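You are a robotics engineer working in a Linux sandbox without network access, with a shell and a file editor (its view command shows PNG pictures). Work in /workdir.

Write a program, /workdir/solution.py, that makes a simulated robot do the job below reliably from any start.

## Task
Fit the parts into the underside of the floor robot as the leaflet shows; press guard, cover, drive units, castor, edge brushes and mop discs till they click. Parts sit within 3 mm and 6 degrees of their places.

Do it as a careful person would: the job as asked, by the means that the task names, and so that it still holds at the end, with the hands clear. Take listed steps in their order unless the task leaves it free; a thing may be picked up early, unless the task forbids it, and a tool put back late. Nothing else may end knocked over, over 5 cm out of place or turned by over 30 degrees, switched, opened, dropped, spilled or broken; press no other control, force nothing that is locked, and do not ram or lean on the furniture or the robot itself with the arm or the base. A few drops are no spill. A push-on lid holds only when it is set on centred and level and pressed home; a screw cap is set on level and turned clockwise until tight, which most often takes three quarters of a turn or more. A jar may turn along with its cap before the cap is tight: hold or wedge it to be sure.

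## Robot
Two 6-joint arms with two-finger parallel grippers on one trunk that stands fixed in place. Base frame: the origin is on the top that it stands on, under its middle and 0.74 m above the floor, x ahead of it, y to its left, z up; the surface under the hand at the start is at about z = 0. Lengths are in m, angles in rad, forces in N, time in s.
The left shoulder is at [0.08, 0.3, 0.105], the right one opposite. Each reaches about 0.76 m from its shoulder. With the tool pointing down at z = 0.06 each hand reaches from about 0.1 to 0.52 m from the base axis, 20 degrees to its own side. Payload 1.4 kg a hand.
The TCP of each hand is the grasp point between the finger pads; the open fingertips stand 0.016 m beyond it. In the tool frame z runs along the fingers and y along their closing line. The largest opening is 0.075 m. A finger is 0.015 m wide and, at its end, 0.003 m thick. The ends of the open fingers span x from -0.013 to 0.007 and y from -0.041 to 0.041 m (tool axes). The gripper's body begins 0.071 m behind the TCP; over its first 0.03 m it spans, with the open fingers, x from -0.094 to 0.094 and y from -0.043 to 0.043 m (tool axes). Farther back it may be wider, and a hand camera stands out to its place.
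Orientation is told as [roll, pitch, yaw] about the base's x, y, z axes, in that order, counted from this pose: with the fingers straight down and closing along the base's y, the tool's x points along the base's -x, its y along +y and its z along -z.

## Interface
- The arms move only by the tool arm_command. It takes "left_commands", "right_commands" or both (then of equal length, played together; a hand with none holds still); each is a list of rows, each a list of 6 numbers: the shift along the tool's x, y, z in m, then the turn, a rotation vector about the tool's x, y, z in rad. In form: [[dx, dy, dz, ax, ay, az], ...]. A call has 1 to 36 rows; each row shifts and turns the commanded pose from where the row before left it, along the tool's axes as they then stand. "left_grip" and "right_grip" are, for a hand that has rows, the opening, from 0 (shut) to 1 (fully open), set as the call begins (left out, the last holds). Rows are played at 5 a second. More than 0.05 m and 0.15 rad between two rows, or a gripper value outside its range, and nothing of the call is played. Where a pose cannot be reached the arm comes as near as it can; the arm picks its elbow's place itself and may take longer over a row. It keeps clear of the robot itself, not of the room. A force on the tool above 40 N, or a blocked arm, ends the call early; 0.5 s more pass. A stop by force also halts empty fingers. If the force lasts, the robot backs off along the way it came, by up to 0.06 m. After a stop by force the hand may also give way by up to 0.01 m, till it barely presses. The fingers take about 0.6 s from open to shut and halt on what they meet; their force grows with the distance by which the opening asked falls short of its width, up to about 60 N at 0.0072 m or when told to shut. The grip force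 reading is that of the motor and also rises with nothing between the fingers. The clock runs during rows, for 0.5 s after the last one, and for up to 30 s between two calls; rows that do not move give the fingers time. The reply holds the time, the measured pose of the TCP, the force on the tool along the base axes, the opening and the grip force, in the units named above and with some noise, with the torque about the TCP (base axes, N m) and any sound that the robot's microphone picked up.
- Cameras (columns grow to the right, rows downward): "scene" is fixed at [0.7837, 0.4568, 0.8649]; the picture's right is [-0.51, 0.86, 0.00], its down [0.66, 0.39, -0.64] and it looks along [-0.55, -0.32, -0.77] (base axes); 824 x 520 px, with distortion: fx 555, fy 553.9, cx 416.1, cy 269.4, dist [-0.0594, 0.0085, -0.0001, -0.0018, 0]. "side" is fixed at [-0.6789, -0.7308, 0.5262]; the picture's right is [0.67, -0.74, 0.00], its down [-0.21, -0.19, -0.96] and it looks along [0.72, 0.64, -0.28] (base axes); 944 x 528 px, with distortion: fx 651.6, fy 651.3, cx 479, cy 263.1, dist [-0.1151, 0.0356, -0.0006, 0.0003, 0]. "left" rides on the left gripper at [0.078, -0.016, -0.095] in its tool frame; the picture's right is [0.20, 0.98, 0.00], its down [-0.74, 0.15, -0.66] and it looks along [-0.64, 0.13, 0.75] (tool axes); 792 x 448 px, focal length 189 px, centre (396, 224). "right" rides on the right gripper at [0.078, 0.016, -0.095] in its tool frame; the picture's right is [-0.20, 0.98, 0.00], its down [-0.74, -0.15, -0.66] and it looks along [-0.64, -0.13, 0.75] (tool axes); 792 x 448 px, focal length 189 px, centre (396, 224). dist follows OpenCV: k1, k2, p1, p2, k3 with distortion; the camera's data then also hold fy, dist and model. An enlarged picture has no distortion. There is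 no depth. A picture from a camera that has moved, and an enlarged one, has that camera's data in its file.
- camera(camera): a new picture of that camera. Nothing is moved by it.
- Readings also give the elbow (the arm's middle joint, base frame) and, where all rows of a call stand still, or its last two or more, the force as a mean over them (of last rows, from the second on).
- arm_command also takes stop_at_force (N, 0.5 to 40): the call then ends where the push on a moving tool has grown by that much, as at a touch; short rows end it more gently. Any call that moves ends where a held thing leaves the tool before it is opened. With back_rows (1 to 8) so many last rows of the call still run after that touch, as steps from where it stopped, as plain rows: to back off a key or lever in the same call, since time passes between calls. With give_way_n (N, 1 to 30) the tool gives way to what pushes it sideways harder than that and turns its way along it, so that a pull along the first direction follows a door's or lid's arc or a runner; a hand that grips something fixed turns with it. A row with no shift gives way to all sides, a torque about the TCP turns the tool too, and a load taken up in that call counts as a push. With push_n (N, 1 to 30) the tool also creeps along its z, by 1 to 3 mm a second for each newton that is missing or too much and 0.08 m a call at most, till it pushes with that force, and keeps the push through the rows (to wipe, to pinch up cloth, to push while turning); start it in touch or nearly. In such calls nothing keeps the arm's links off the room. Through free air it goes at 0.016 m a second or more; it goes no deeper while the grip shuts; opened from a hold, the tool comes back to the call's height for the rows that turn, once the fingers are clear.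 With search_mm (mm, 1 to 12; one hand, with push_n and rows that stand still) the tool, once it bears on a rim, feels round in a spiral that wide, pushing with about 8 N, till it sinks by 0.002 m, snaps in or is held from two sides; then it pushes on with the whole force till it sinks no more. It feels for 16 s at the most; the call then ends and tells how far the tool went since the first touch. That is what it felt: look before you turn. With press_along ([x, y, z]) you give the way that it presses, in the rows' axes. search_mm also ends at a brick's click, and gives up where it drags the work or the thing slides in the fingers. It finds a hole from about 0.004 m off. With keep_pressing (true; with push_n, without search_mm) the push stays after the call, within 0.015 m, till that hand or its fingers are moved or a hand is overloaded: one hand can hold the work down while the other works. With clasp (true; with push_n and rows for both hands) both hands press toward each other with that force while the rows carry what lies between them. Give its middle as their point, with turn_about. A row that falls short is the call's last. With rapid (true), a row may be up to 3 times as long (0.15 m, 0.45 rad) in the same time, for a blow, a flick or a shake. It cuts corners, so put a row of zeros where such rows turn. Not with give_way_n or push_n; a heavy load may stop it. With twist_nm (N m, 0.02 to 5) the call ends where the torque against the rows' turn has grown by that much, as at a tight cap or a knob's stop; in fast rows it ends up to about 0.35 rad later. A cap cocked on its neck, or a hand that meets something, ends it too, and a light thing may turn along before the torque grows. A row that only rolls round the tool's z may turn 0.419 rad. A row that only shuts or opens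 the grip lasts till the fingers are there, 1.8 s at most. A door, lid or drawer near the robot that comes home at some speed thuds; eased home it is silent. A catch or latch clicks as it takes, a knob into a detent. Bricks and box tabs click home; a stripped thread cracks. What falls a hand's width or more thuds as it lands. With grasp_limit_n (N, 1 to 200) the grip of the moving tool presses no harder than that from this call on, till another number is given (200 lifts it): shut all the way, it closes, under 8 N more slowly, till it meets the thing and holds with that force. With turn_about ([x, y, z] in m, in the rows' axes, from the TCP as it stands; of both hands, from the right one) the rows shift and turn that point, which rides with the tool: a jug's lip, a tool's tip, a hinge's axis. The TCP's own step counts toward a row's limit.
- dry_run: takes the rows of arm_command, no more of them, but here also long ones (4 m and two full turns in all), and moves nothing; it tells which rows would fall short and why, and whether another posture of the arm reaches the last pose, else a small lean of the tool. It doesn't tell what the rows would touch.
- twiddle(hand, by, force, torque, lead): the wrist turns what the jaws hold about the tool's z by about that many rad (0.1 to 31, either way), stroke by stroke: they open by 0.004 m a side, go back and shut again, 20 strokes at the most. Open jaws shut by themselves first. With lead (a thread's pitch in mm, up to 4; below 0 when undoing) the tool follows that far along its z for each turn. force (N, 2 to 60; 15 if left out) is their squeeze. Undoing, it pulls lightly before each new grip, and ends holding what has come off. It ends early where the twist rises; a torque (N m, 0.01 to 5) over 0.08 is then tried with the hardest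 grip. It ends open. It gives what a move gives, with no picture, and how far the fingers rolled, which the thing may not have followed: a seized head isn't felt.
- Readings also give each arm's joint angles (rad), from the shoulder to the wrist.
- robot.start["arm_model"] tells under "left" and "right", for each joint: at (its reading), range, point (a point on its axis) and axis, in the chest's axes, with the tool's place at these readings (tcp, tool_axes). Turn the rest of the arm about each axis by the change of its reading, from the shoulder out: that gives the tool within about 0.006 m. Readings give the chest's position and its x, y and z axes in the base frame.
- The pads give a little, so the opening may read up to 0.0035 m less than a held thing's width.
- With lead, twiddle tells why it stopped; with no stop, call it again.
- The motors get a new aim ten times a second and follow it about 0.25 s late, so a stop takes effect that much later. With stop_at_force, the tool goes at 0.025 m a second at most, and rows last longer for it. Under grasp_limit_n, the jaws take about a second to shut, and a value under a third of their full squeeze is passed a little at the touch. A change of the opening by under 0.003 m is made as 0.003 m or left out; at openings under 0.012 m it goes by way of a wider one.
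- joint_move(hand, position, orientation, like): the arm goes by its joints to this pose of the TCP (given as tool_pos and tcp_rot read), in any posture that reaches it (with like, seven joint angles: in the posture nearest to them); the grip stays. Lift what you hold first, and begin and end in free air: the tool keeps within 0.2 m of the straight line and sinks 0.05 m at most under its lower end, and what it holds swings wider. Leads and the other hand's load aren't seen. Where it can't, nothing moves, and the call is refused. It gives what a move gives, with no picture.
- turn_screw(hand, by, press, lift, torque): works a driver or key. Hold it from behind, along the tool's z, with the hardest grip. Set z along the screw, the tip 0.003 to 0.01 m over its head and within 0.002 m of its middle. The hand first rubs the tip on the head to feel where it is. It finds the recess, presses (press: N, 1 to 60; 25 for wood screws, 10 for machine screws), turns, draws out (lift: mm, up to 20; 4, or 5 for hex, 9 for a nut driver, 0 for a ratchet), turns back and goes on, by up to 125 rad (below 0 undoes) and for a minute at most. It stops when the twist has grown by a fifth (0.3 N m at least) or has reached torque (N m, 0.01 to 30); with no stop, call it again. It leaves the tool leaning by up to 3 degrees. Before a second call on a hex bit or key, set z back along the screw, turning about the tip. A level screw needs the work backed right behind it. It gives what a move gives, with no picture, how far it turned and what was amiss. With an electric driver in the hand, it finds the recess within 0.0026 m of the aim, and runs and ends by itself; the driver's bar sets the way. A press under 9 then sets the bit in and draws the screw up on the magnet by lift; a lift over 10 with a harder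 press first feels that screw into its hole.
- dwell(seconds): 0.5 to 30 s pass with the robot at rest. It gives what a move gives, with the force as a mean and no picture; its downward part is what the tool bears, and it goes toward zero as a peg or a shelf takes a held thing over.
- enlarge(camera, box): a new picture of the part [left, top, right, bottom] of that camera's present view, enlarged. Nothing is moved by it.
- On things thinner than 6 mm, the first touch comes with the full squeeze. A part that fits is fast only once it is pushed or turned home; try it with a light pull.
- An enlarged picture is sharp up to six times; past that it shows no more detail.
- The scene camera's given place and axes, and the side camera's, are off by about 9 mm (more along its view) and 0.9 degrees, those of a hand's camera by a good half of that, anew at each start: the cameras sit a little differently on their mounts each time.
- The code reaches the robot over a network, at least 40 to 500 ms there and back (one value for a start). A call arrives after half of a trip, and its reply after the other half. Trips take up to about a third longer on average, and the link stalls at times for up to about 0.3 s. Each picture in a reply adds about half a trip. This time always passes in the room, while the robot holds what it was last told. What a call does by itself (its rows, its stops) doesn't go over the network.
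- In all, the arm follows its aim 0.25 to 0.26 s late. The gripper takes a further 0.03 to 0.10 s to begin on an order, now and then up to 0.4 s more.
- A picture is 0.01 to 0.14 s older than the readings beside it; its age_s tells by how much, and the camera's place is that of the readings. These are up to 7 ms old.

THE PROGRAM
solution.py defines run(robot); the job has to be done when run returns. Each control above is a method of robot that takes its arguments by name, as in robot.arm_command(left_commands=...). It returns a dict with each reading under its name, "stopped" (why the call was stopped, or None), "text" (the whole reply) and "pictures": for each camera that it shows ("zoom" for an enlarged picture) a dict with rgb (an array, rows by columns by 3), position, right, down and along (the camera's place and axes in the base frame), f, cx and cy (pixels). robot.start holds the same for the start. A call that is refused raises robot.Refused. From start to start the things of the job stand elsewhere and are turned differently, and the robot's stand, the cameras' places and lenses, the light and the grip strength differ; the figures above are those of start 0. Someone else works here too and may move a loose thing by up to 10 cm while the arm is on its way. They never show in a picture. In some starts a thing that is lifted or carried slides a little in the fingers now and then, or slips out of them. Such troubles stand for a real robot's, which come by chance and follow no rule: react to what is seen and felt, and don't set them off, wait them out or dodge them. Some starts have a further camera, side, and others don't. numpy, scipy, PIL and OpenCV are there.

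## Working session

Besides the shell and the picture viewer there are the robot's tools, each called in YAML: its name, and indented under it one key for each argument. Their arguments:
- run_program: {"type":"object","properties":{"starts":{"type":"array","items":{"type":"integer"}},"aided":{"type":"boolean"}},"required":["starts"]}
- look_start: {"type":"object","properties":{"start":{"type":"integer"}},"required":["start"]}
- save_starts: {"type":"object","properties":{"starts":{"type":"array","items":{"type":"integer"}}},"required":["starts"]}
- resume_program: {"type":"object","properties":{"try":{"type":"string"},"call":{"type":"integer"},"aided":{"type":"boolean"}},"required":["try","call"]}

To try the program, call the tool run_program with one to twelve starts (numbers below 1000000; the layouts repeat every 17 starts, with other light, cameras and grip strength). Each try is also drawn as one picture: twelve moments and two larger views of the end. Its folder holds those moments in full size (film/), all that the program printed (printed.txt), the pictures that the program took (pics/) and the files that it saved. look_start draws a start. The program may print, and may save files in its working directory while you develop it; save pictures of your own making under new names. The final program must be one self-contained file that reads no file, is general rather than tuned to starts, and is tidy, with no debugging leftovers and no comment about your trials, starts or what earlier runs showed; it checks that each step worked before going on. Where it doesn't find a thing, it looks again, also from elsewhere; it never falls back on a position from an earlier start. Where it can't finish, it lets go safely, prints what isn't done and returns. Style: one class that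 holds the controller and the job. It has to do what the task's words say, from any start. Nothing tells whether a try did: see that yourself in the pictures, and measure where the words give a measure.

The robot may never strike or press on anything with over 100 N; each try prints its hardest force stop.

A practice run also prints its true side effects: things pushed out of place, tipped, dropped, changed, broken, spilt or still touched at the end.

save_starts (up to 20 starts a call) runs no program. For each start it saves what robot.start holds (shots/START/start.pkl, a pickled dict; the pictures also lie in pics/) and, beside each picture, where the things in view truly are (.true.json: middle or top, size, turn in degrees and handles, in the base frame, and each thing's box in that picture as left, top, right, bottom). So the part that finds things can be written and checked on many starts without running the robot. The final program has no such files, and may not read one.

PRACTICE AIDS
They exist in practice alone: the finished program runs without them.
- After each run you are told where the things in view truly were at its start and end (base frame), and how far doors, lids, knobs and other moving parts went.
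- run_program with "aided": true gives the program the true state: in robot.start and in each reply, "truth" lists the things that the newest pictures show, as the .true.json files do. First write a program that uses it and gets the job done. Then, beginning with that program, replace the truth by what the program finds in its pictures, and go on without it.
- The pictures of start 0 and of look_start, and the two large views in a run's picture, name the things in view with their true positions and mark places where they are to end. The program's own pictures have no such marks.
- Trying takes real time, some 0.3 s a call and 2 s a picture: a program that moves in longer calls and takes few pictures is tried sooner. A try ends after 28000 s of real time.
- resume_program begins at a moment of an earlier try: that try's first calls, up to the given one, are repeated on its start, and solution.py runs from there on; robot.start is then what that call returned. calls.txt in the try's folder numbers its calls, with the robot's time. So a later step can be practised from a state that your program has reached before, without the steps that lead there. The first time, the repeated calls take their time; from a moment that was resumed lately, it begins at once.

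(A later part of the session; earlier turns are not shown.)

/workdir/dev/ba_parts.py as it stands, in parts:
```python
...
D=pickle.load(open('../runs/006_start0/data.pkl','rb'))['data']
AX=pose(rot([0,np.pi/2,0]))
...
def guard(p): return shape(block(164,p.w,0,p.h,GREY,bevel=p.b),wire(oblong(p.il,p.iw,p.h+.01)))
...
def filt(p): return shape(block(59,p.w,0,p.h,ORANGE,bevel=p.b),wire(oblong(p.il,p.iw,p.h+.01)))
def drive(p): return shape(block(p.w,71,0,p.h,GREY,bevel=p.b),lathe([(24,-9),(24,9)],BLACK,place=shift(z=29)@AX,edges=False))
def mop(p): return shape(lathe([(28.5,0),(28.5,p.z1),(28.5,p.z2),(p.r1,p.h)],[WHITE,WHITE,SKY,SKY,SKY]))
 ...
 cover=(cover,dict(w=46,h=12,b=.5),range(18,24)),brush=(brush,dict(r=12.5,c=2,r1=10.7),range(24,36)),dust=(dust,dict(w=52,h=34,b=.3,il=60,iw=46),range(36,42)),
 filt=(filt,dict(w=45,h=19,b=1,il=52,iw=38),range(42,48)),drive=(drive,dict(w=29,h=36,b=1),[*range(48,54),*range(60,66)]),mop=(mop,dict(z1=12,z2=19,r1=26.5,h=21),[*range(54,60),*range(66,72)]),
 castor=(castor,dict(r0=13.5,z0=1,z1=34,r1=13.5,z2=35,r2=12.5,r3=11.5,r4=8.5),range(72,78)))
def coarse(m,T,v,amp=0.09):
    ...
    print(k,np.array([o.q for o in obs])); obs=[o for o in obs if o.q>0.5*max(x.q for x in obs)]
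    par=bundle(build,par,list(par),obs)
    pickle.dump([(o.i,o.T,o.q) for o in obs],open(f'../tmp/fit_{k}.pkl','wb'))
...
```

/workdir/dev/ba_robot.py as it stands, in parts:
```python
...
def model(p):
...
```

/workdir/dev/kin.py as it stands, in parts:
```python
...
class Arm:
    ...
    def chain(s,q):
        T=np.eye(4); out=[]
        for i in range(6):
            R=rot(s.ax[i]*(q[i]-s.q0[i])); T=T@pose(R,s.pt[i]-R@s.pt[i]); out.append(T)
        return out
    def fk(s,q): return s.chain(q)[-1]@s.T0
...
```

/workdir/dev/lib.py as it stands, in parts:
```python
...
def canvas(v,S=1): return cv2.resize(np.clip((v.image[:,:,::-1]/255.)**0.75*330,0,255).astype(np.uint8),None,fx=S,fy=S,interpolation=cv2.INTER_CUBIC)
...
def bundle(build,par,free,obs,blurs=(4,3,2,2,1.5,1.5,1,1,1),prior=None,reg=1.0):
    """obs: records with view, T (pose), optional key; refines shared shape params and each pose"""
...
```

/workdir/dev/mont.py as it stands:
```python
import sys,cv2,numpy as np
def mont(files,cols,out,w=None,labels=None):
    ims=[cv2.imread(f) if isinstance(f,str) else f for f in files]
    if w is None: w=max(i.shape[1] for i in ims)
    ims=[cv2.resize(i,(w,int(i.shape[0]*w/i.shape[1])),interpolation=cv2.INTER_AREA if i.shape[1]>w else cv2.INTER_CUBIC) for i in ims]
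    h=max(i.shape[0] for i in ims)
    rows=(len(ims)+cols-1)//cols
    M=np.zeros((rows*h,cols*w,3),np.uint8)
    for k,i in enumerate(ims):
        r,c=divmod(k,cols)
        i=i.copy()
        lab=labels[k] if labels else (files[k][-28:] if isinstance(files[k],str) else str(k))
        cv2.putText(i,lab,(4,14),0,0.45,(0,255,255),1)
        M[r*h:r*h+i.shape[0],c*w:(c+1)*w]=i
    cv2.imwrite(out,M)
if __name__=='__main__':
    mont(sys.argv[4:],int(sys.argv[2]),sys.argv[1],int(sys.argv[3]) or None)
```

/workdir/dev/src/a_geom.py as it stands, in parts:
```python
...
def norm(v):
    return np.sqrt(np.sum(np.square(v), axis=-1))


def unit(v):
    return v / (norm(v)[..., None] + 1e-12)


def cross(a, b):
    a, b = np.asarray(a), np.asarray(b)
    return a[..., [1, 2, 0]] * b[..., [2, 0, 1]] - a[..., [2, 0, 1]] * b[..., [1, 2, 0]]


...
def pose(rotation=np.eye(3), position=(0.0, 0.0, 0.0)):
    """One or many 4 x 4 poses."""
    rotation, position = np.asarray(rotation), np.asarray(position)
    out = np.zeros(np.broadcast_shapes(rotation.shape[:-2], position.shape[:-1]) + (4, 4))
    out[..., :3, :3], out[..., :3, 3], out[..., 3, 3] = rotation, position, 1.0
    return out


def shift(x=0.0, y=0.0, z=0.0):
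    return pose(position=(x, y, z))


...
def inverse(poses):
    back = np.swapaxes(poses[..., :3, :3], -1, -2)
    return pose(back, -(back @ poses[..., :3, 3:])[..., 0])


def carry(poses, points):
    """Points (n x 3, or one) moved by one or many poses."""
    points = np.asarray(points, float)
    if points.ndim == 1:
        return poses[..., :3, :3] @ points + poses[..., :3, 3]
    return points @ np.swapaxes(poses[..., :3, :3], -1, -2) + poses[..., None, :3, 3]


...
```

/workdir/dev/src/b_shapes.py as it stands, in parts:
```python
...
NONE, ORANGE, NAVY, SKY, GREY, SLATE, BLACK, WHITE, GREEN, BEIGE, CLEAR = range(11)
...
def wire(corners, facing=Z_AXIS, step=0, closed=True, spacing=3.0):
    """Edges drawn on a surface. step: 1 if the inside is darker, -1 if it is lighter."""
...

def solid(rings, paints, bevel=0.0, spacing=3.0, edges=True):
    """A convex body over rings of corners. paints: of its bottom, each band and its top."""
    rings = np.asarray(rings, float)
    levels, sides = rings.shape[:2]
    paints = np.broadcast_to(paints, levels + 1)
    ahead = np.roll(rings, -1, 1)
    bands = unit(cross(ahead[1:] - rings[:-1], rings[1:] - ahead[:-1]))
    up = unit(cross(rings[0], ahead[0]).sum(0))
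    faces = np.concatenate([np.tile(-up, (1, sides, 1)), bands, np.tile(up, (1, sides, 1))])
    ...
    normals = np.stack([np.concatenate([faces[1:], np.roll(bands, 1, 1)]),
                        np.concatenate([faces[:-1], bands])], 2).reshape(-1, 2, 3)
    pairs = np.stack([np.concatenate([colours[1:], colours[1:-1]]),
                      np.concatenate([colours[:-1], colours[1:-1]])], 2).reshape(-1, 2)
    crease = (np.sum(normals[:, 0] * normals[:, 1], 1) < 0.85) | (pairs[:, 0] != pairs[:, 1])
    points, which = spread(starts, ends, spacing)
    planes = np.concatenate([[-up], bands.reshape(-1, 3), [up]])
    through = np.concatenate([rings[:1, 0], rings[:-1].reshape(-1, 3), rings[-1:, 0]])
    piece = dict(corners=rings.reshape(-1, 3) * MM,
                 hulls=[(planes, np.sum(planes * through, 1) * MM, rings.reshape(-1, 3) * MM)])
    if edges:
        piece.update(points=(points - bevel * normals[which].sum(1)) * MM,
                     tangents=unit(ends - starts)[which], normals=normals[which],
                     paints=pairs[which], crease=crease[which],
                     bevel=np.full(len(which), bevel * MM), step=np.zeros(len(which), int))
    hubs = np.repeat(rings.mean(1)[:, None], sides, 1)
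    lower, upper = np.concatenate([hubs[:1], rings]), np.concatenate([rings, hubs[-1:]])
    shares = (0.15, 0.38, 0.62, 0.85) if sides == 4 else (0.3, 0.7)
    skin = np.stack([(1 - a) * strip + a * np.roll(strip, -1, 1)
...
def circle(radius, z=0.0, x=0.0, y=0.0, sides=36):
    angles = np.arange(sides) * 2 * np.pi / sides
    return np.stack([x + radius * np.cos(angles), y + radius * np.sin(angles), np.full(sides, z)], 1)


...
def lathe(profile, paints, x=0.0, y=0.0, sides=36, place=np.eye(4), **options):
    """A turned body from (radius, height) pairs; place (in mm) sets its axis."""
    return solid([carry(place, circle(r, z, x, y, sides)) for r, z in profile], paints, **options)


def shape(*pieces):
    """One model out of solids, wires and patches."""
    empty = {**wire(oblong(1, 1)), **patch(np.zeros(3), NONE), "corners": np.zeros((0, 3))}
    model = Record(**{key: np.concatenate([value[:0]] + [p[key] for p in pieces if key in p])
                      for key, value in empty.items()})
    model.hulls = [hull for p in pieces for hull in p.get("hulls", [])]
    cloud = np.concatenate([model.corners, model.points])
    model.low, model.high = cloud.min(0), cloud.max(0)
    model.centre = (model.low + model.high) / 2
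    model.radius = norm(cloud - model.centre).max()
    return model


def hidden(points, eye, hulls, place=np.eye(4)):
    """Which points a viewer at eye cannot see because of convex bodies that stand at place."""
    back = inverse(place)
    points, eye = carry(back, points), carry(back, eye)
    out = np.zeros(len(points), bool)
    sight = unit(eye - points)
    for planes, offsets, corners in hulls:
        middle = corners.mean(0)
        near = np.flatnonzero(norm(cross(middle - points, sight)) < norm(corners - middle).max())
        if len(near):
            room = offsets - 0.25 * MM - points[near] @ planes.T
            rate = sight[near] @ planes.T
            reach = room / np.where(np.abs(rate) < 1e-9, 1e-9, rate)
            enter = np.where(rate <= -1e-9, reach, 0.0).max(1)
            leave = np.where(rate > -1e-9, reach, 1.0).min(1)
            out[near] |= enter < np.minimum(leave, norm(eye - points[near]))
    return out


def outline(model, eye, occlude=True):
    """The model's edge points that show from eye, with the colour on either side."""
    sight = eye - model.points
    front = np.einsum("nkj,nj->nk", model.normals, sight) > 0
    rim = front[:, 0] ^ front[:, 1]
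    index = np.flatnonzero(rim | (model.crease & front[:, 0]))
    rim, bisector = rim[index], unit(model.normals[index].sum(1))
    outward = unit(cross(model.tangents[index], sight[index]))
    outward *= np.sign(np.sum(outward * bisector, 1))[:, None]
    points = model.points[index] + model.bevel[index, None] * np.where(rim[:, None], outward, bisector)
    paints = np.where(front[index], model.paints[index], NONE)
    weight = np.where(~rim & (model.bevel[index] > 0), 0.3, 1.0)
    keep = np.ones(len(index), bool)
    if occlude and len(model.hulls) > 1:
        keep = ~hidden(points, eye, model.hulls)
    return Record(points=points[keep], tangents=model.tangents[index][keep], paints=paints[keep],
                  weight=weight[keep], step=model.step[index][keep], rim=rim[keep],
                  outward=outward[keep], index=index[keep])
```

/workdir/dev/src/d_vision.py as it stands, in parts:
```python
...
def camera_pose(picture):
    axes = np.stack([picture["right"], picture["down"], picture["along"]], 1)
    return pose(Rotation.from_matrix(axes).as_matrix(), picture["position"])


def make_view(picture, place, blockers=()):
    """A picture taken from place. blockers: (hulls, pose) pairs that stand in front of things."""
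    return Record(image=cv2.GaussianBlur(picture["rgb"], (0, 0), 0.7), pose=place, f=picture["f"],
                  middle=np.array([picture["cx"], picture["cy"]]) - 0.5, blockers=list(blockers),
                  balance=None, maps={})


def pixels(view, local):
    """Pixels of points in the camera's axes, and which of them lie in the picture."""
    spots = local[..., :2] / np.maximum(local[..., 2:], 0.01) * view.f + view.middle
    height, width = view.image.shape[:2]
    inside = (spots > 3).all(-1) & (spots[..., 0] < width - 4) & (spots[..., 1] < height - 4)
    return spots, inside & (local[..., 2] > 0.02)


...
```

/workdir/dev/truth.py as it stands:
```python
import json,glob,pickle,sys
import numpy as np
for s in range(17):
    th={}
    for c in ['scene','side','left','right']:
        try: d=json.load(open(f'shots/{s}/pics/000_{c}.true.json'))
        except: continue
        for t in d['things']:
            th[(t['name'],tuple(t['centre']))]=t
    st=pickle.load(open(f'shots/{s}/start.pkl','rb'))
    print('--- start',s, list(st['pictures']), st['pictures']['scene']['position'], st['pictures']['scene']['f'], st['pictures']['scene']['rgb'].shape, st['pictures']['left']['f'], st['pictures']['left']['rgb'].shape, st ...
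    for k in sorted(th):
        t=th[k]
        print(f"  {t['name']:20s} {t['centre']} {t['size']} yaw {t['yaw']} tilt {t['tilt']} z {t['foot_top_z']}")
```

View /workdir/tmp/m1.png

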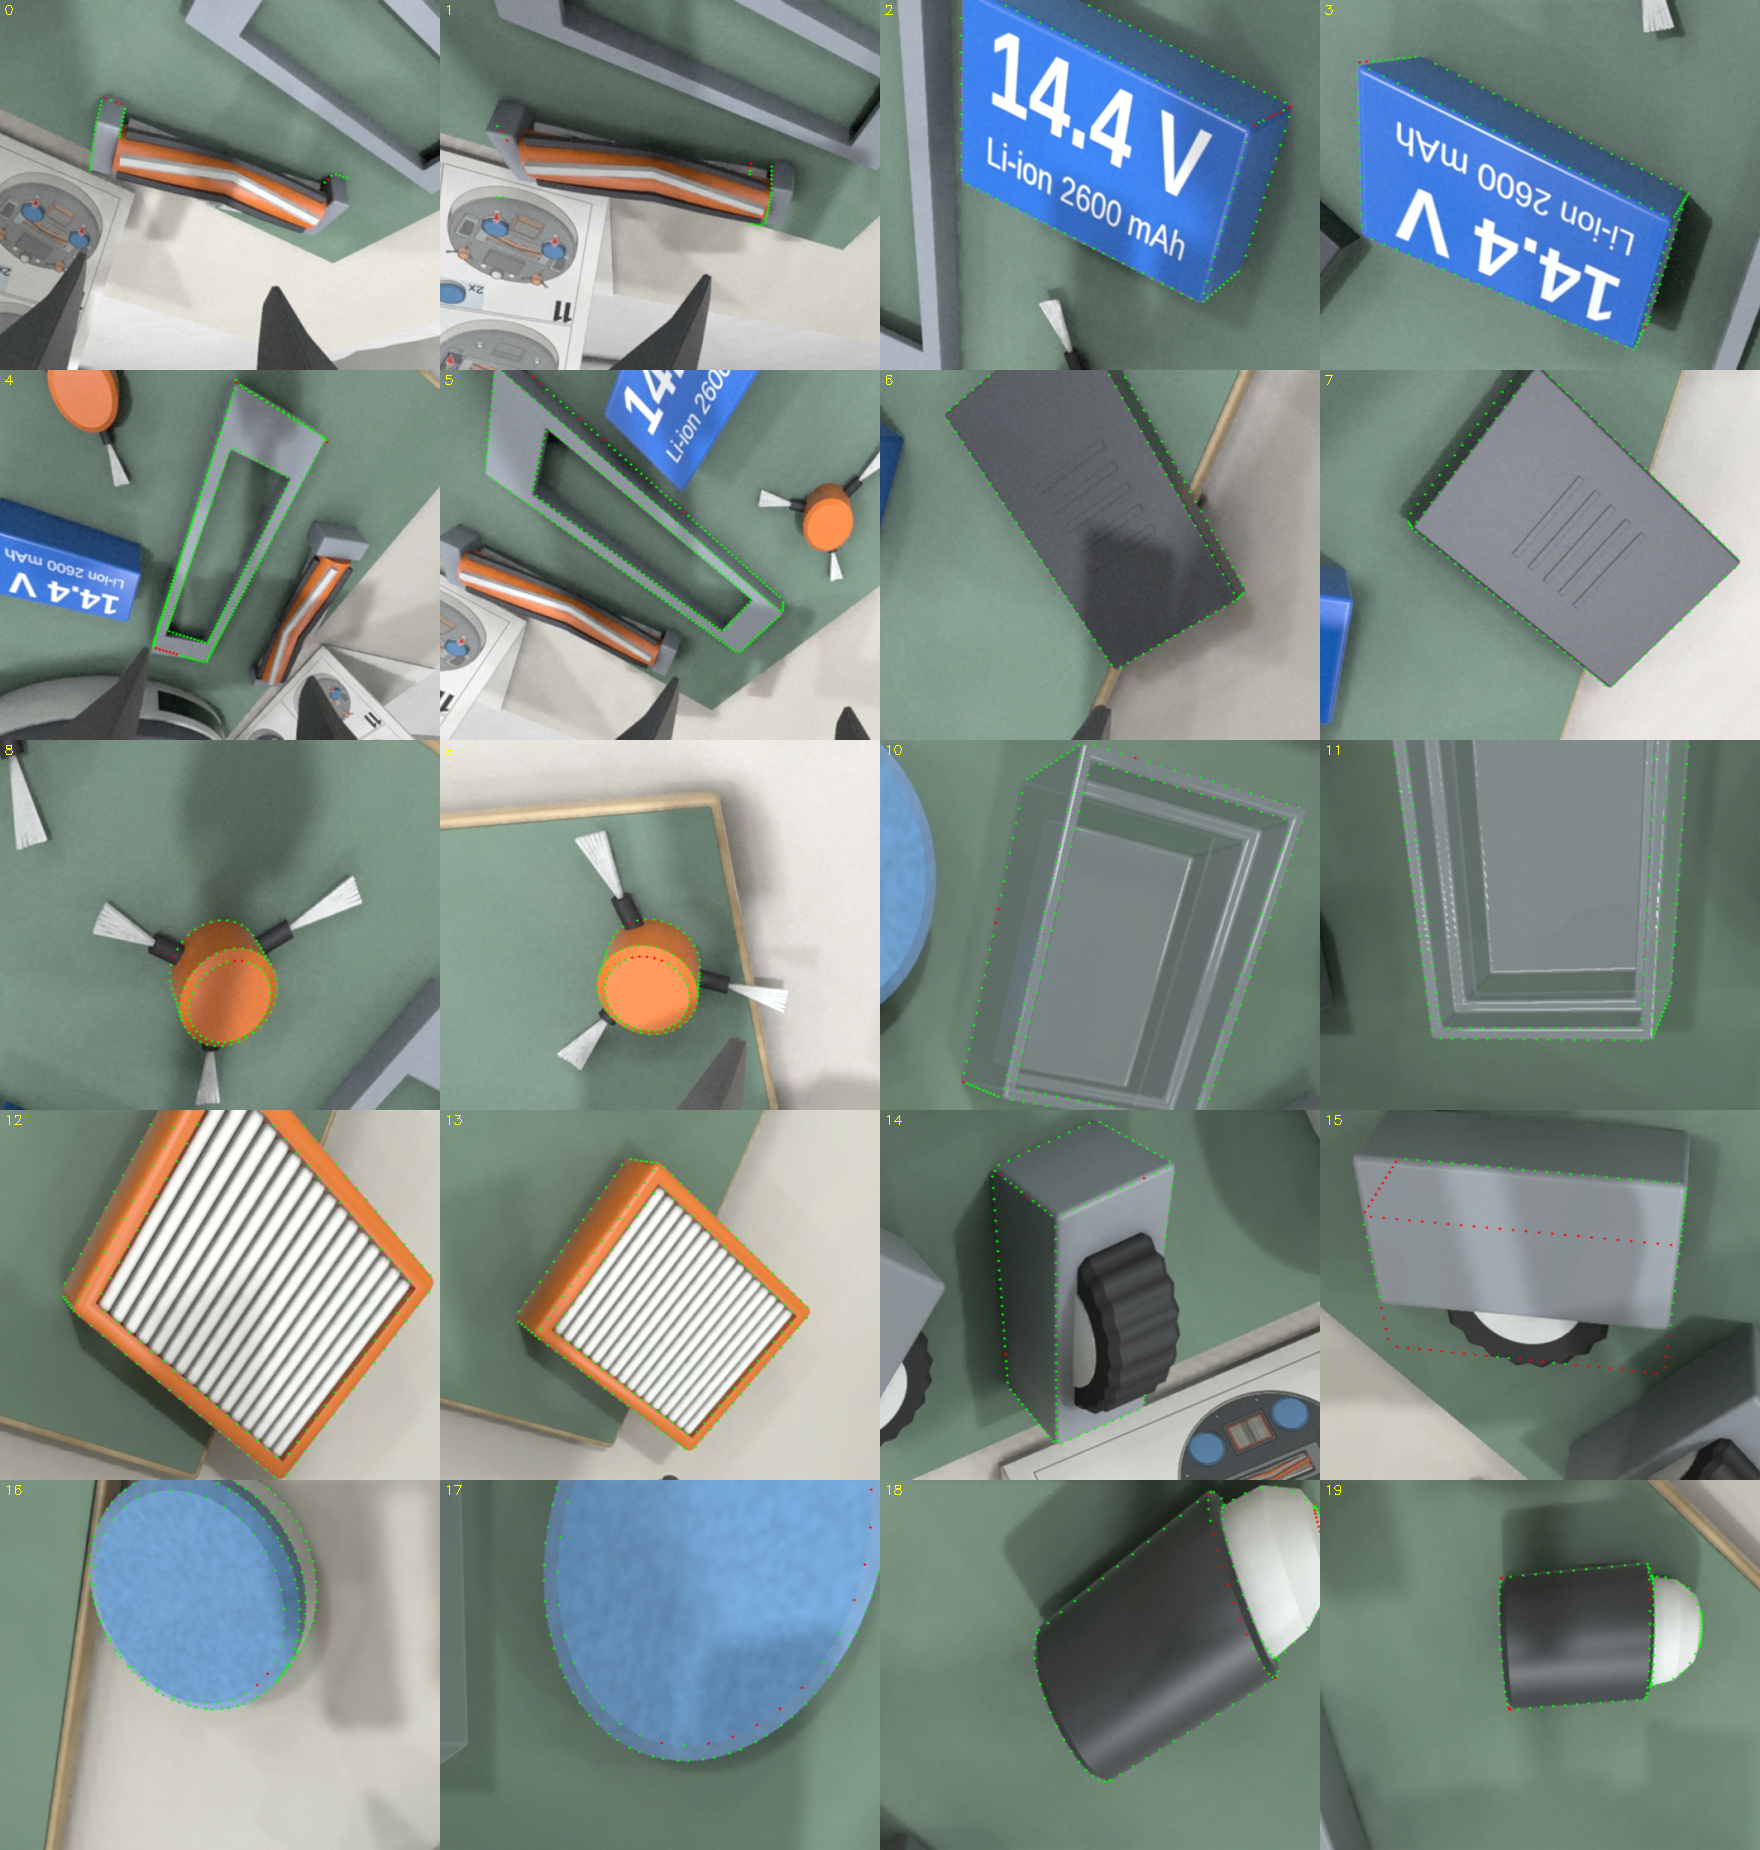

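```bash
cd /workdir/dev; python3 - <<'E'
import re
f='src/b_shapes.py'; s=open(f).read()
s=s.replace('''    model.hulls = [hull for p in pieces for hull in p.get("hulls", [])]
''','''    model.hulls = [p["hull"] for p in pieces if "hull" in p]
    owners = np.where(["hull" in p for p in pieces], np.cumsum(["hull" in p for p in pieces]) - 1, -1)
    model.owners = np.repeat(owners, [len(p.get("points", ())) for p in pieces])
''')
s=s.replace('''    piece = dict(corners=rings.reshape(-1, 3) * MM,
                 hulls=[(planes, np.sum(planes * through, 1) * MM, rings.reshape(-1, 3) * MM)])
''','''    piece = dict(corners=rings.reshape(-1, 3) * MM)
    if opaque:
        piece["hull"] = planes, np.sum(planes * through, 1) * MM, piece["corners"]
''').replace("spacing=3.0, edges=True):","spacing=3.0, edges=True, opaque=True):")
s=s.replace("def hidden(points, eye, hulls, place=np.eye(4)):","def hidden(points, eye, hulls, place=np.eye(4), owners=-1):")
s=s.replace('''    for planes, offsets, corners in hulls:
        middle = corners.mean(0)
        near = np.flatnonzero(norm(cross(middle - points, sight)) < norm(corners - middle).max())
''','''    for number, (planes, offsets, corners) in enumerate(hulls):
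        middle = corners.mean(0)
        near = norm(cross(middle - points, sight)) < norm(corners - middle).max()
        near = np.flatnonzero(near & (owners != number))
''')
s=s.replace('''    keep = np.ones(len(index), bool)
    if occlude and len(model.hulls) > 1:
        keep = ~hidden(points, eye, model.hulls)
''','''    keep = ~hidden(points, eye, model.hulls, owners=model.owners[index])
''').replace("def outline(model, eye, occlude=True):","def outline(model, eye):")
open(f,'w').write(s)
f='ba_parts.py'; s=open(f).read()
s=s.replace("par=bundle(build,par,list(par),obs)","par=bundle(build,par,[x for x in par if x!='b'],obs)")
s=s.replace("lathe([(24,-9),(24,9)],BLACK,place=shift(z=29)@AX,edges=False))","lathe([(24,-9),(24,9)],BLACK,place=shift(z=29)@AX,edges=False),*[wire(carry(shift(z=p.hz)@AX,circle(p.hr,s*p.hx)),s*X_AXIS) for s in (1,-1)])").replace("dict(w=29,h=36,b=1)","dict(w=29,h=34,b=1,hz=29,hr=16,hx=9.5)")
s=s.replace("dict(r0=13.5,z0=1,z1=34,r1=13.5,z2=35,r2=12.5,r3=11.5,r4=8.5)","dict(r0=13.5,z0=1,z1=33,r1=13.5,z2=34,r2=12,r3=11,r4=8.7)")
open(f,'w').write(s)
E
time python3 ba_parts.py roller battery guard dust drive castor
cat > t.py <<'E'
from lib import *
from ba_parts import D
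ims=[]
for i,T,q in pickle.load(open('../tmp/fit_roller.pkl','rb')):
    v=make_view(D[i]['zoom'],camera_pose(D[i]['zoom']))
    x,a=np.meshgrid(np.arange(-70,70,.2),np.radians(np.arange(-130,130,1.)))
    P=np.stack([x,15.2*np.sin(a),15.5+15.2*np.cos(a)],-1)*MM; eye=carry(inverse(T),v.pose[:3,3])
    u,_=pixels(v,carry(inverse(v.pose)@T,P.reshape(-1,3))); im=cv2.remap(canvas(v),u.reshape(*x.shape,2).astype(np.float32),None,1)
    N=np.stack([0*x,np.sin(a),np.cos(a)],-1); im[(unit(eye-P)*N).sum(-1)<0.15]=0
    for k in range(10,260,30): im[k,::6]=(0,255,0)
    for k in range(50,700,100): im[::6,k]=(0,255,0)
    ims.append(im)
mont(ims,2,'../tmp/m2.png')
E
python3 t.py
```

```text
roller [0.81 0.81 0.8  0.83 0.81 0.75]
{'t': 11.71, 'w': 32.29, 'h': 22.17} q [0.82 0.81 0.79 0.83 0.82 0.78] rms 0.62
battery [0.87 0.9  0.89 0.88 0.87 0.86]
{'w': 36.93, 'h': 31.86} q [0.87 0.9  0.89 0.87 0.86 0.85] rms 0.43
guard [0.78 0.76 0.72 0.76 0.8  0.81]
{'w': 47.25, 'h': 14.24, 'il': 122.8, 'iw': 33.87} q [0.84 0.82 0.83 0.81 0.87 0.86] rms 0.54
dust [0.68 0.77 0.64 0.74 0.77 0.82]
{'w': 51.65, 'h': 33.83, 'il': 60.75, 'iw': 46.64} q [0.75 0.75 0.68 0.78 0.84 0.79] rms 0.7
drive [0.8  0.38 0.87 0.79 0.77 0.6  0.81 0.83 0.78 0.74 0.75 0.77]
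{'w': 28.88, 'h': 34.43, 'hz': 30.16, 'hr': 15.02, 'hx': 8.95} q [0.8  0.87 0.8  0.78 0.59 0.8  0.86 0.7  0.76 0.68 0.78] rms 0.59
castor [0.57 0.78 0.73 0.8  0.82 0.84]
{'r0': 13.15, 'z0': 1.33, 'z1': 33.11, 'r1': 13.44, 'z2': 34.1, 'r2': 11.57, 'r3': 10.99, 'r4': 8.77} q [0.44 0.81 0.72 0.8  0.82 0.84] rms 0.68
real	0m37.497s
user	0m35.516s
sys	0m2.208s
```

View /workdir/tmp/m2.png

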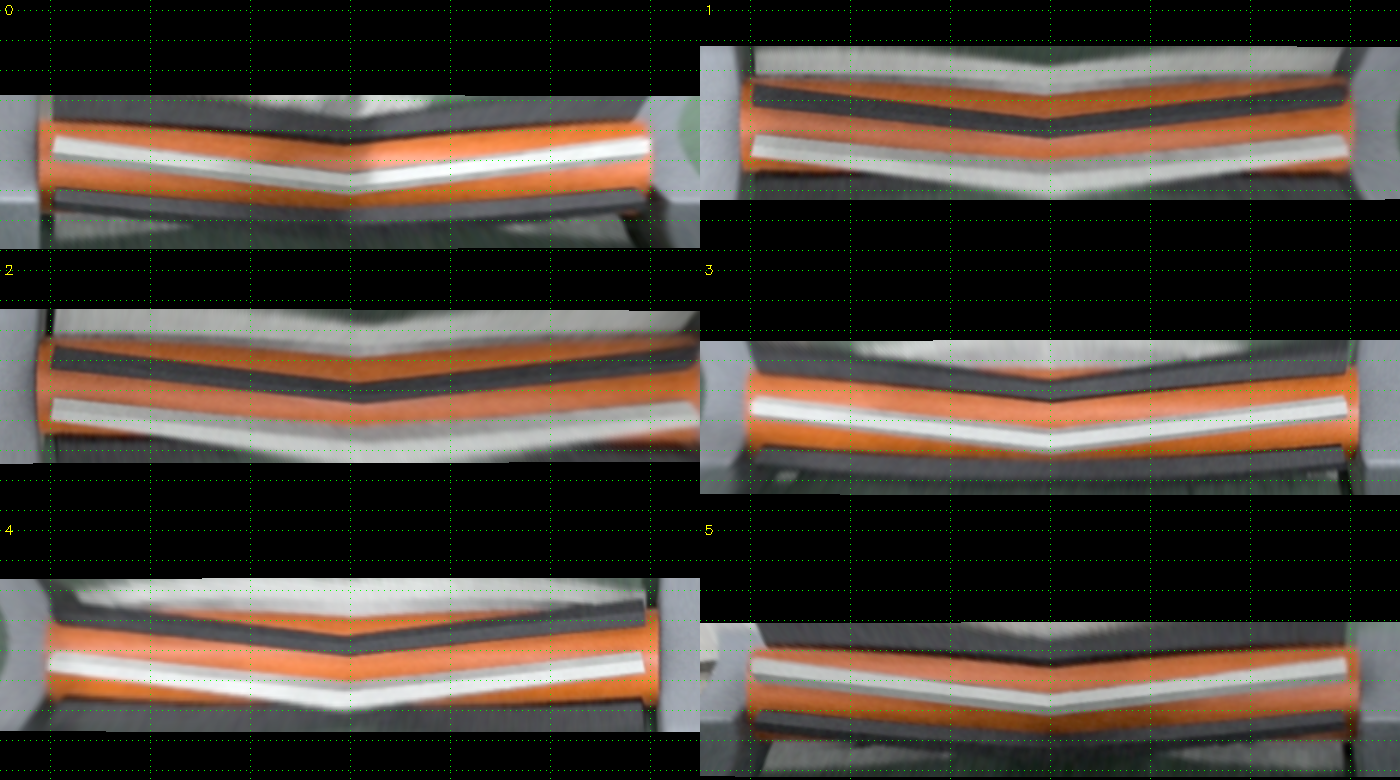

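```bash
cd /workdir/dev; cat > t.py <<'E'
from lib import *
from ba_parts import *
ims=[]
m=guard(Record(w=47.25,h=14.24,il=122.8,iw=33.87,b=.4))
for i,T,q in pickle.load(open('../tmp/fit_guard.pkl','rb')):
    v=make_view(D[i]['zoom'],camera_pose(D[i]['zoom'])); v.image=D[i]['zoom']['rgb']
    u=pixels(v,carry(inverse(v.pose)@T,m.corners))[0]; e=carry(inverse(T),v.pose[:3,3]); print(i,e*1e3)
    c=pixels(v,carry(inverse(v.pose)@T,np.array([np.sign(e[0])*.062,0,.007])))[0].astype(int); c=np.clip(c,[110,100],[682,348])
    im=canvas(v,2.4); ims.append(im[int((c[1]-100)*2.4):int((c[1]+100)*2.4),int((c[0]-110)*2.4):int((c[0]+110)*2.4)])
mont(ims,3,'../tmp/m2.png')
E
python3 t.py; python3 truth.py | grep -i guard | head -20
```

```text
12 [-94.19 -25.71 202.59]
13 [ 48.92 -83.37 215.88]
14 [ 27.63 -25.05 214.08]
15 [  2.44  25.65 233.22]
16 [ 34.55  27.4  228.86]
17 [  -4.78 -112.07  198.45]Traceback (most recent call last):
  File "/workdir/dev/truth.py", line 10, in <module>
    st=pickle.load(open(f'shots/{s}/start.pkl','rb'))
                   ~~~~^^^^^^^^^^^^^^^^^^^^^^^^^^^^^
FileNotFoundError: [Errno 2] No such file or directory: 'shots/0/start.pkl'
```

View /workdir/tmp/m2.png

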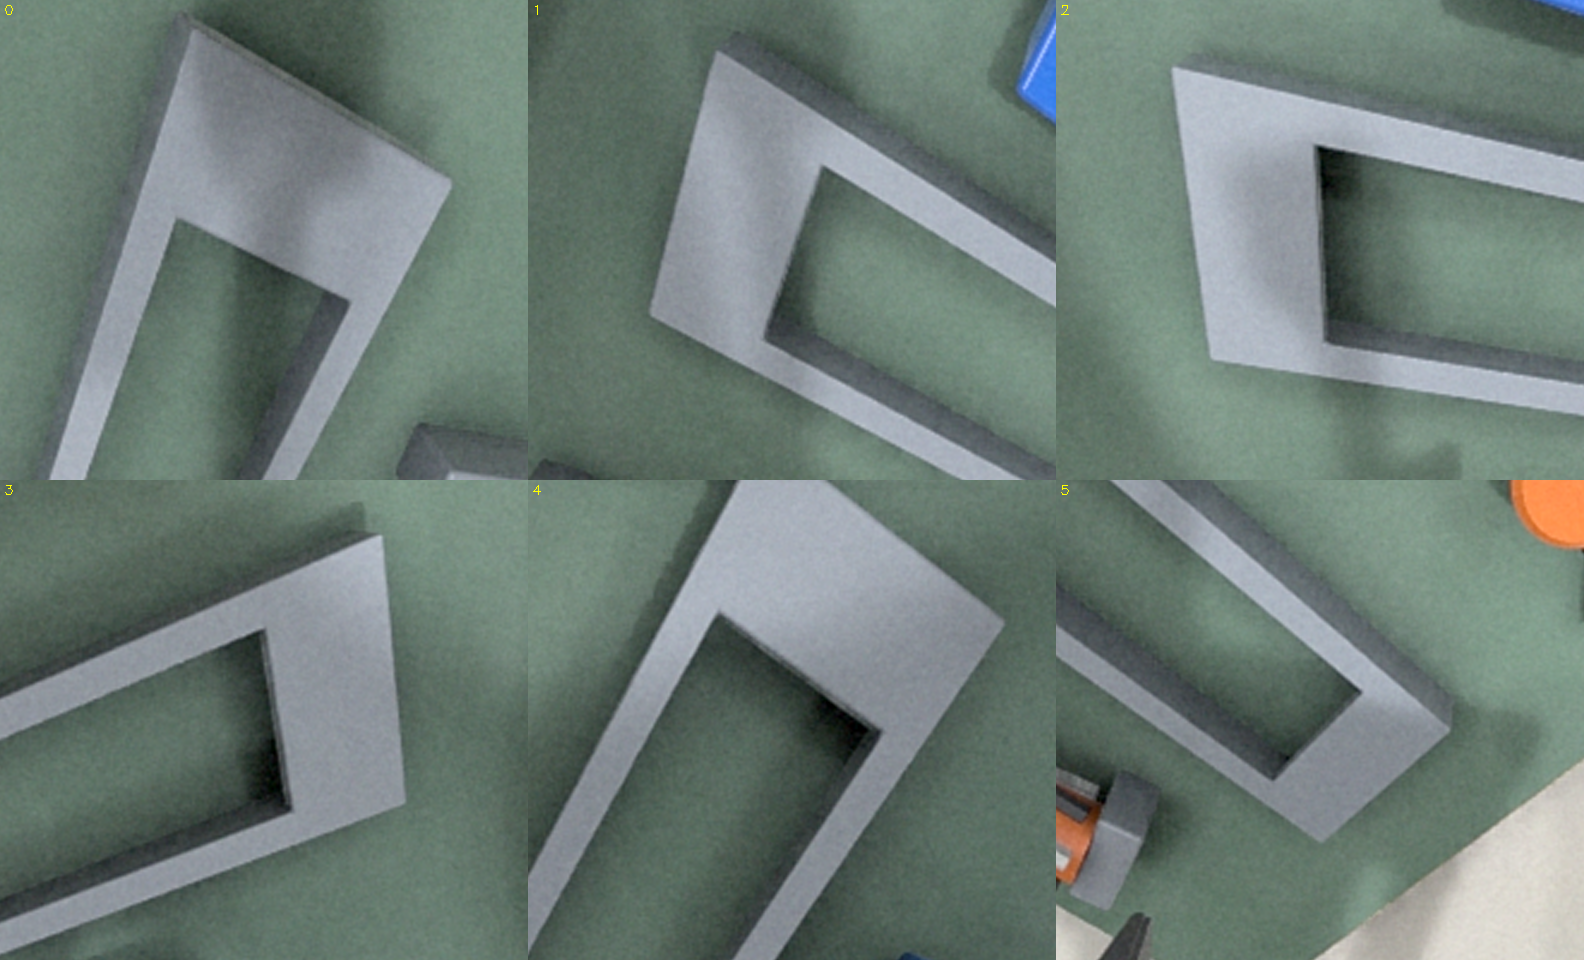

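```bash
cd /workdir/dev; cat > t.py <<'E'
from lib import *
import kin
np.set_printoptions(precision=4)
for s in (0,5):
  st=pickle.load(open(f'../shots/{s}/start.pkl','rb'))
  for h in ('left','right'):
    A=kin.Arm(st,h); ch=A.chain(np.zeros(6))
    print(s,h,st['chest position'],st['chest axes'] if h=='left' else '')
    if s==0 or h=='left':
      for i in range(6): print('  ',ch[i][:3,:3]@A.ax[i],carry(ch[i],A.pt[i]),A.lim[i])
    print(A.fk(np.zeros(6))[:3].ravel(), np.array(st['arm_model'][h]['range'])[2])
print(st.keys())
E
python3 t.py; ls ../runs; cat ../runs/005_start0/calls.txt | head -8 | cut -c1-200
```

```text
0 left [0.0001, 0.0001, 0.1049] [[1.0, 0.0, 0.0], [0.0, 1.0, 0.0], [0.0, 0.0, 1.0]]
   [ 0.  0. -1.] [0.06   0.3    0.0641] [-2.5831  3.0194]
   [ 0.0001  1.     -0.    ] [0.08  0.3   0.105] [-1.5359  2.0595]
   [ 0.0001  1.     -0.    ] [0.08   0.2999 0.369 ] [0.0349 3.0543]
   [ 0.0001  1.     -0.    ] [0.02  0.3   0.614] [-1.5359  1.5359]
   [-1.      0.0001 -0.    ] [-0.0195  0.3     0.688 ] [0.0349 3.1067]
   [ 0.0001  1.     -0.    ] [0.02   0.2647 0.688 ] [-2.0595  2.0595]
[ 1.     -0.0001 -0.0001  0.064  -0.0001  0.     -1.      0.1337  0.0001  1.      0.      0.6879] [0. 0.]
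0 right [0.0001, 0.0001, 0.1049] 
   [0. 0. 1.] [ 0.06   -0.3     0.0641] [-2.5831  3.0194]
   [-0.  1.  0.] [ 0.08  -0.3    0.105] [-1.5359  2.0595]
   [-0.  1. -0.] [ 0.08   -0.3     0.3691] [0.0349 3.0543]
   [-0.  1. -0.] [ 0.0201 -0.3     0.6141] [-1.5359  1.5359]
   [ 1.      0.     -0.0001] [-0.0194 -0.3     0.688 ] [0.0349 3.1067]
   [-0.0001  1.     -0.0001] [ 0.0201 -0.2647  0.6881] [-2.0595  2.0595]
[ 1.     -0.     -0.0001  0.0641  0.0001 -0.0001  1.     -0.1337 -0.     -1.     -0.0001  0.688 ] [0. 0.]
5 left [0.0001, -0.0001, 0.1051] [[1.0, 0.0, 0.0], [0.0, 1.0, 0.0], [0.0, 0.0, 1.0]]
   [ 0.  0. -1.] [0.06   0.3    0.0641] [-2.5831  3.0194]
   [0. 1. 0.] [0.08  0.3   0.105] [-1.5359  2.0595]
   [0. 1. 0.] [0.08   0.2999 0.369 ] [0.0349 3.0543]
   [0. 1. 0.] [0.0199 0.3    0.614 ] [-1.5359  1.5359]
   [-1.      0.     -0.0001] [-0.0197  0.3     0.688 ] [0.0349 3.1067]
   [ 0.0001  1.     -0.0001] [0.0199 0.2648 0.688 ] [-2.0595  2.0595]
[ 1.     -0.     -0.0001  0.0638 -0.0001  0.     -1.      0.1338  0.      1.      0.      0.6879] [0. 0.]
5 right [0.0001, -0.0001, 0.1051] 
[ 1.     -0.      0.0001  0.064  -0.0001 -0.0001  1.     -0.1337 -0.     -1.     -0.0001  0.688 ] [0. 0.]
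dict_keys(['stopped', 'text', 't', 'left_tool_pos', 'left_tcp_rot', 'left_wrist_force', 'left_torque', 'left_opening', 'left_grasp_force', 'left_joint angles', 'left_elbow', 'right_tool_pos', 'right_tcp_rot', 'right_wrist_force', 'right_torque', 'right_opening', 'right_grasp_force', 'right_joint angles', 'right_elbow', 'chest position', 'chest axes', 'pictures', 'arm_model'])
002_start16
004_start0
005_start0
005_start2
006_start0
007_start0
007_start17
007_start34
007_start51
1 1.2 s joint_move
2 2.5 s joint_move
3 4.0 s dwell
4 4.2 s camera
5 4.5 s enlarge
6 4.9 s enlarge
7 6.5 s joint_move
8 8.1 s dwell
```

```bash
cd /workdir/dev; cat > t.py <<'E'
from lib import *
import kin
for s in range(17):
    T={}
    for f in glob.glob(f'../shots/{s}/pics/*.true.json'):
        for t in json.load(open(f))['things']: T[t['name']]=t
    st=pickle.load(open(f'../shots/{s}/start.pkl','rb')); A=kin.Arm(st,'left')
    g=lambda n:(T[n]['centre'],T[n]['yaw']) if n in T else None
    print(s,g('floor robot'),g('floor robot board'),g('floor robot leaflet'),T['floor robot leaflet']['size'],np.round(A.fk(np.zeros(6))[:3,3],3),[n for n in T if n not in ('floor robot','floor robot board','floor robot leaflet','brush roller','battery pack','dust box','filter cassette','roller guard','battery cover','drive unit','edge brush','mop disc','ball castor')])
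mont([f'../shots/{s}/pics/000_scene.png' for s in (2,5,7,9,12,15)],3,'../tmp/m1.png',620)
E
python3 t.py
```

```text
0 ([0.343, 0.17, 0.049], -90.0) ([0.335, 0.17, 0.006], -90.0) ([0.612, 0.173, 0.133], -91.0) [0.42, 0.193, 0.265] [0.06 0.13 0.69] []Traceback (most recent call last):
  File "/workdir/dev/t.py", line 9, in <module>
    print(s,g('floor robot'),g('floor robot board'),g('floor robot leaflet'),T['floor robot leaflet']['size'],np.round(A.fk(np.zeros(6))[:3,3],3),[n for n in T if n not in ('floor robot','floor robot board','floor robot leaflet','brush roller','battery pack','dust box','filter cassette','roller guard','battery cover','drive unit','edge brush','mop disc','ball castor')])
                                                                             ~^^^^^^^^^^^^^^^^^^^^^^^
KeyError: 'floor robot leaflet'
```

View /workdir/tmp/m1.png

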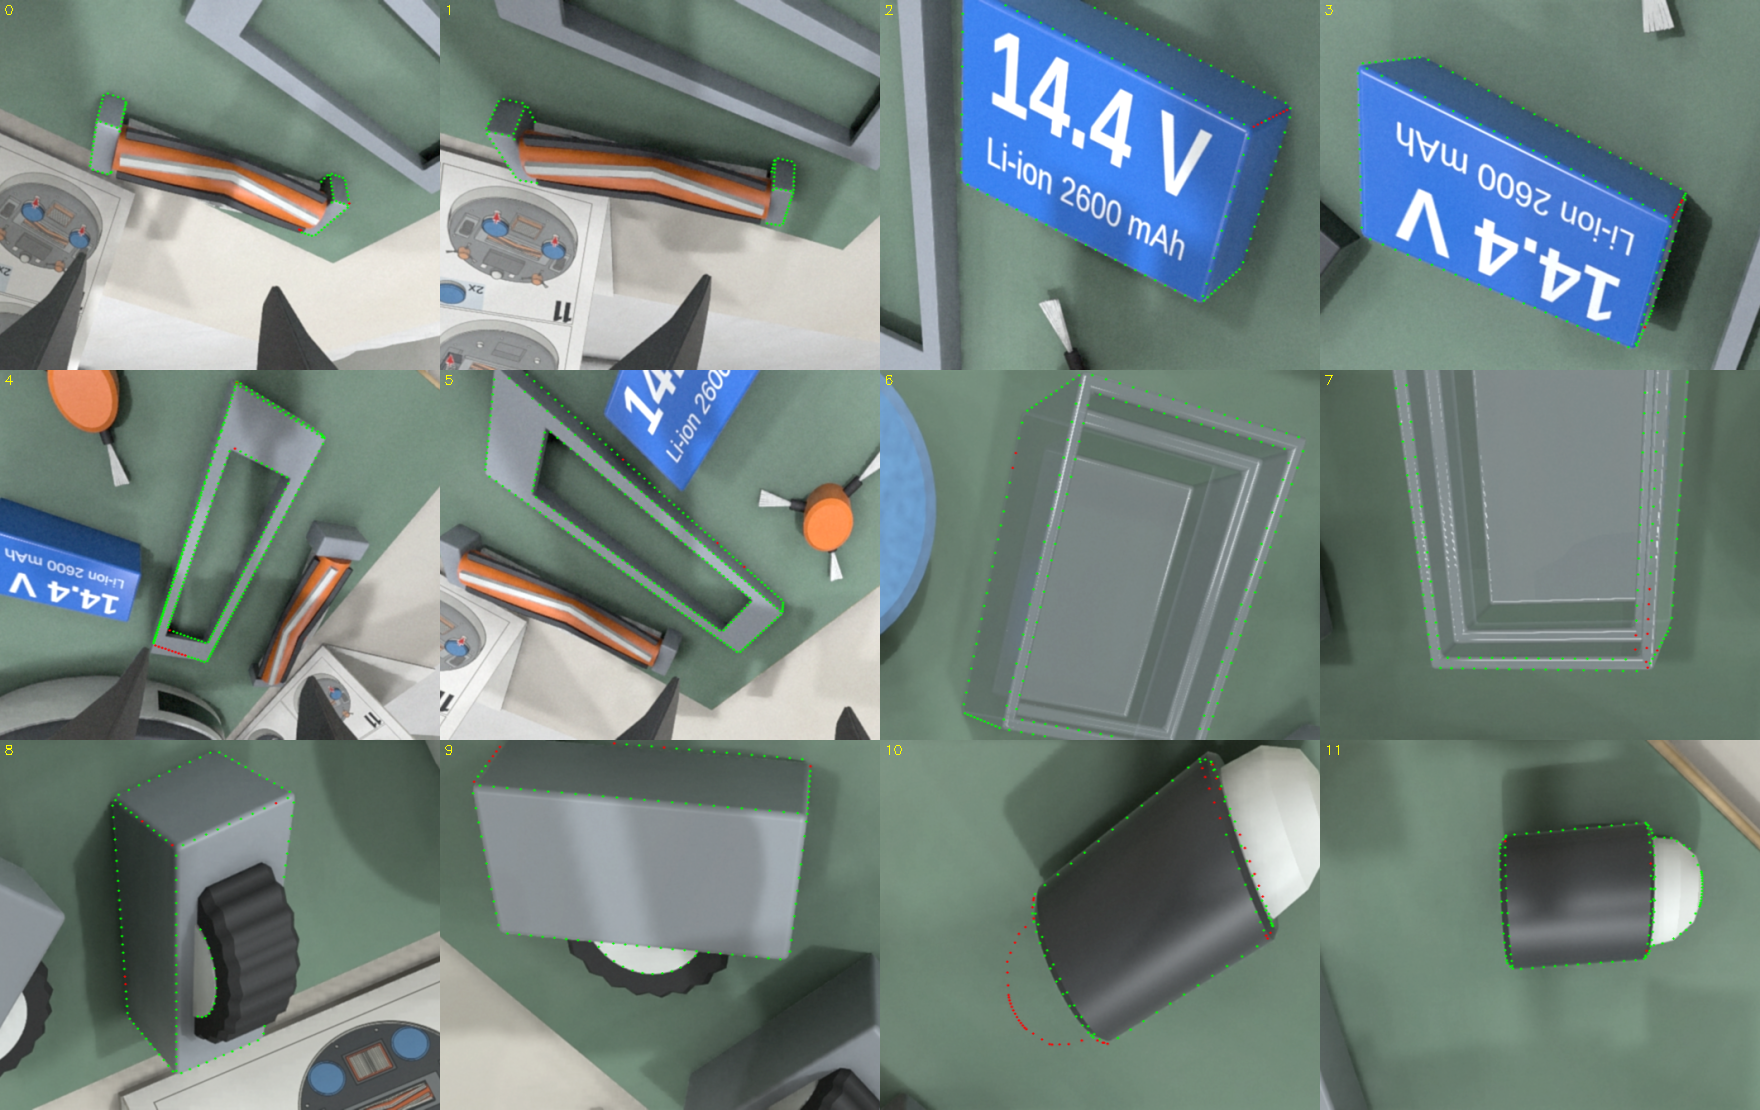

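```bash
cd /workdir/dev; sed -i "s/T\['floor robot leaflet'\]\['size'\],//; s/,\[n for n in T if n not in.*$/,[(n,T[n]['centre'],T[n]['yaw'],T[n]['size']) for n in T if n not in ('floor robot','floor robot board','floor robot leaflet','brush roller','battery pack','dust box','filter cassette','roller guard','battery cover','drive unit','edge brush','mop disc','ball castor')])/" t.py; python3 t.py && echo ok
```

```text
0 ([0.343, 0.17, 0.049], -90.0) ([0.335, 0.17, 0.006], -90.0) ([0.612, 0.173, 0.133], -91.0) [0.06 0.13 0.69] []
1 ([0.337, -0.132, 0.049], -91.0) ([0.329, -0.132, 0.006], -91.0) None [0.06 0.13 0.69] []
2 ([0.342, -0.017, 0.049], 95.0) ([0.335, -0.03, 0.006], -90.0) ([0.605, -0.03, 0.133], -90.0) [0.06 0.13 0.69] []
3 ([0.343, 0.17, 0.049], -90.0) ([0.335, 0.17, 0.006], -90.0) ([0.605, 0.17, 0.133], -90.0) [0.06 0.13 0.69] []
4 ([0.339, 0.09, 0.049], -90.0) ([0.331, 0.09, 0.006], -90.0) ([0.605, 0.07, 0.133], -90.0) [0.06 0.13 0.69] []
5 ([0.343, -0.23, 0.049], -90.0) ([0.335, -0.23, 0.006], -90.0) ([0.605, -0.23, 0.133], -90.0) [0.06 0.13 0.69] []
6 ([0.342, 0.193, 0.049], -90.0) None None [0.06 0.13 0.69] []
7 ([0.343, -0.23, 0.049], -90.0) ([0.335, -0.23, 0.006], -90.0) ([0.605, -0.23, 0.133], -90.0) [0.06 0.13 0.69] []
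8 ([0.343, -0.13, 0.049], -90.0) ([0.335, -0.13, 0.006], -90.0) None [0.06 0.13 0.69] []
9 ([0.343, 0.17, 0.049], -90.0) None None [0.06 0.13 0.69] []
10 ([0.343, -0.23, 0.049], -90.0) ([0.335, -0.23, 0.006], -90.0) None [0.06 0.13 0.69] []
11 ([0.343, 0.17, 0.049], -90.0) ([0.335, 0.17, 0.006], -90.0) ([0.609, 0.175, 0.133], -91.0) [0.06 0.13 0.69] []
12 ([0.343, -0.23, 0.049], -90.0) None None [0.06 0.13 0.69] []
13 ([0.343, 0.17, 0.049], -90.0) None None [0.06 0.13 0.69] []
14 ([0.343, 0.17, 0.049], -90.0) ([0.335, 0.17, 0.006], -90.0) ([0.605, 0.17, 0.133], -90.0) [0.06 0.13 0.69] []
15 ([0.338, 0.171, 0.049], -91.0) ([0.33, 0.171, 0.006], -91.0) ([0.605, 0.17, 0.133], -90.0) [0.06 0.13 0.69] []
16 ([0.343, -0.23, 0.049], -90.0) ([0.335, -0.23, 0.006], -90.0) None [0.06 0.13 0.69] []
ok
```

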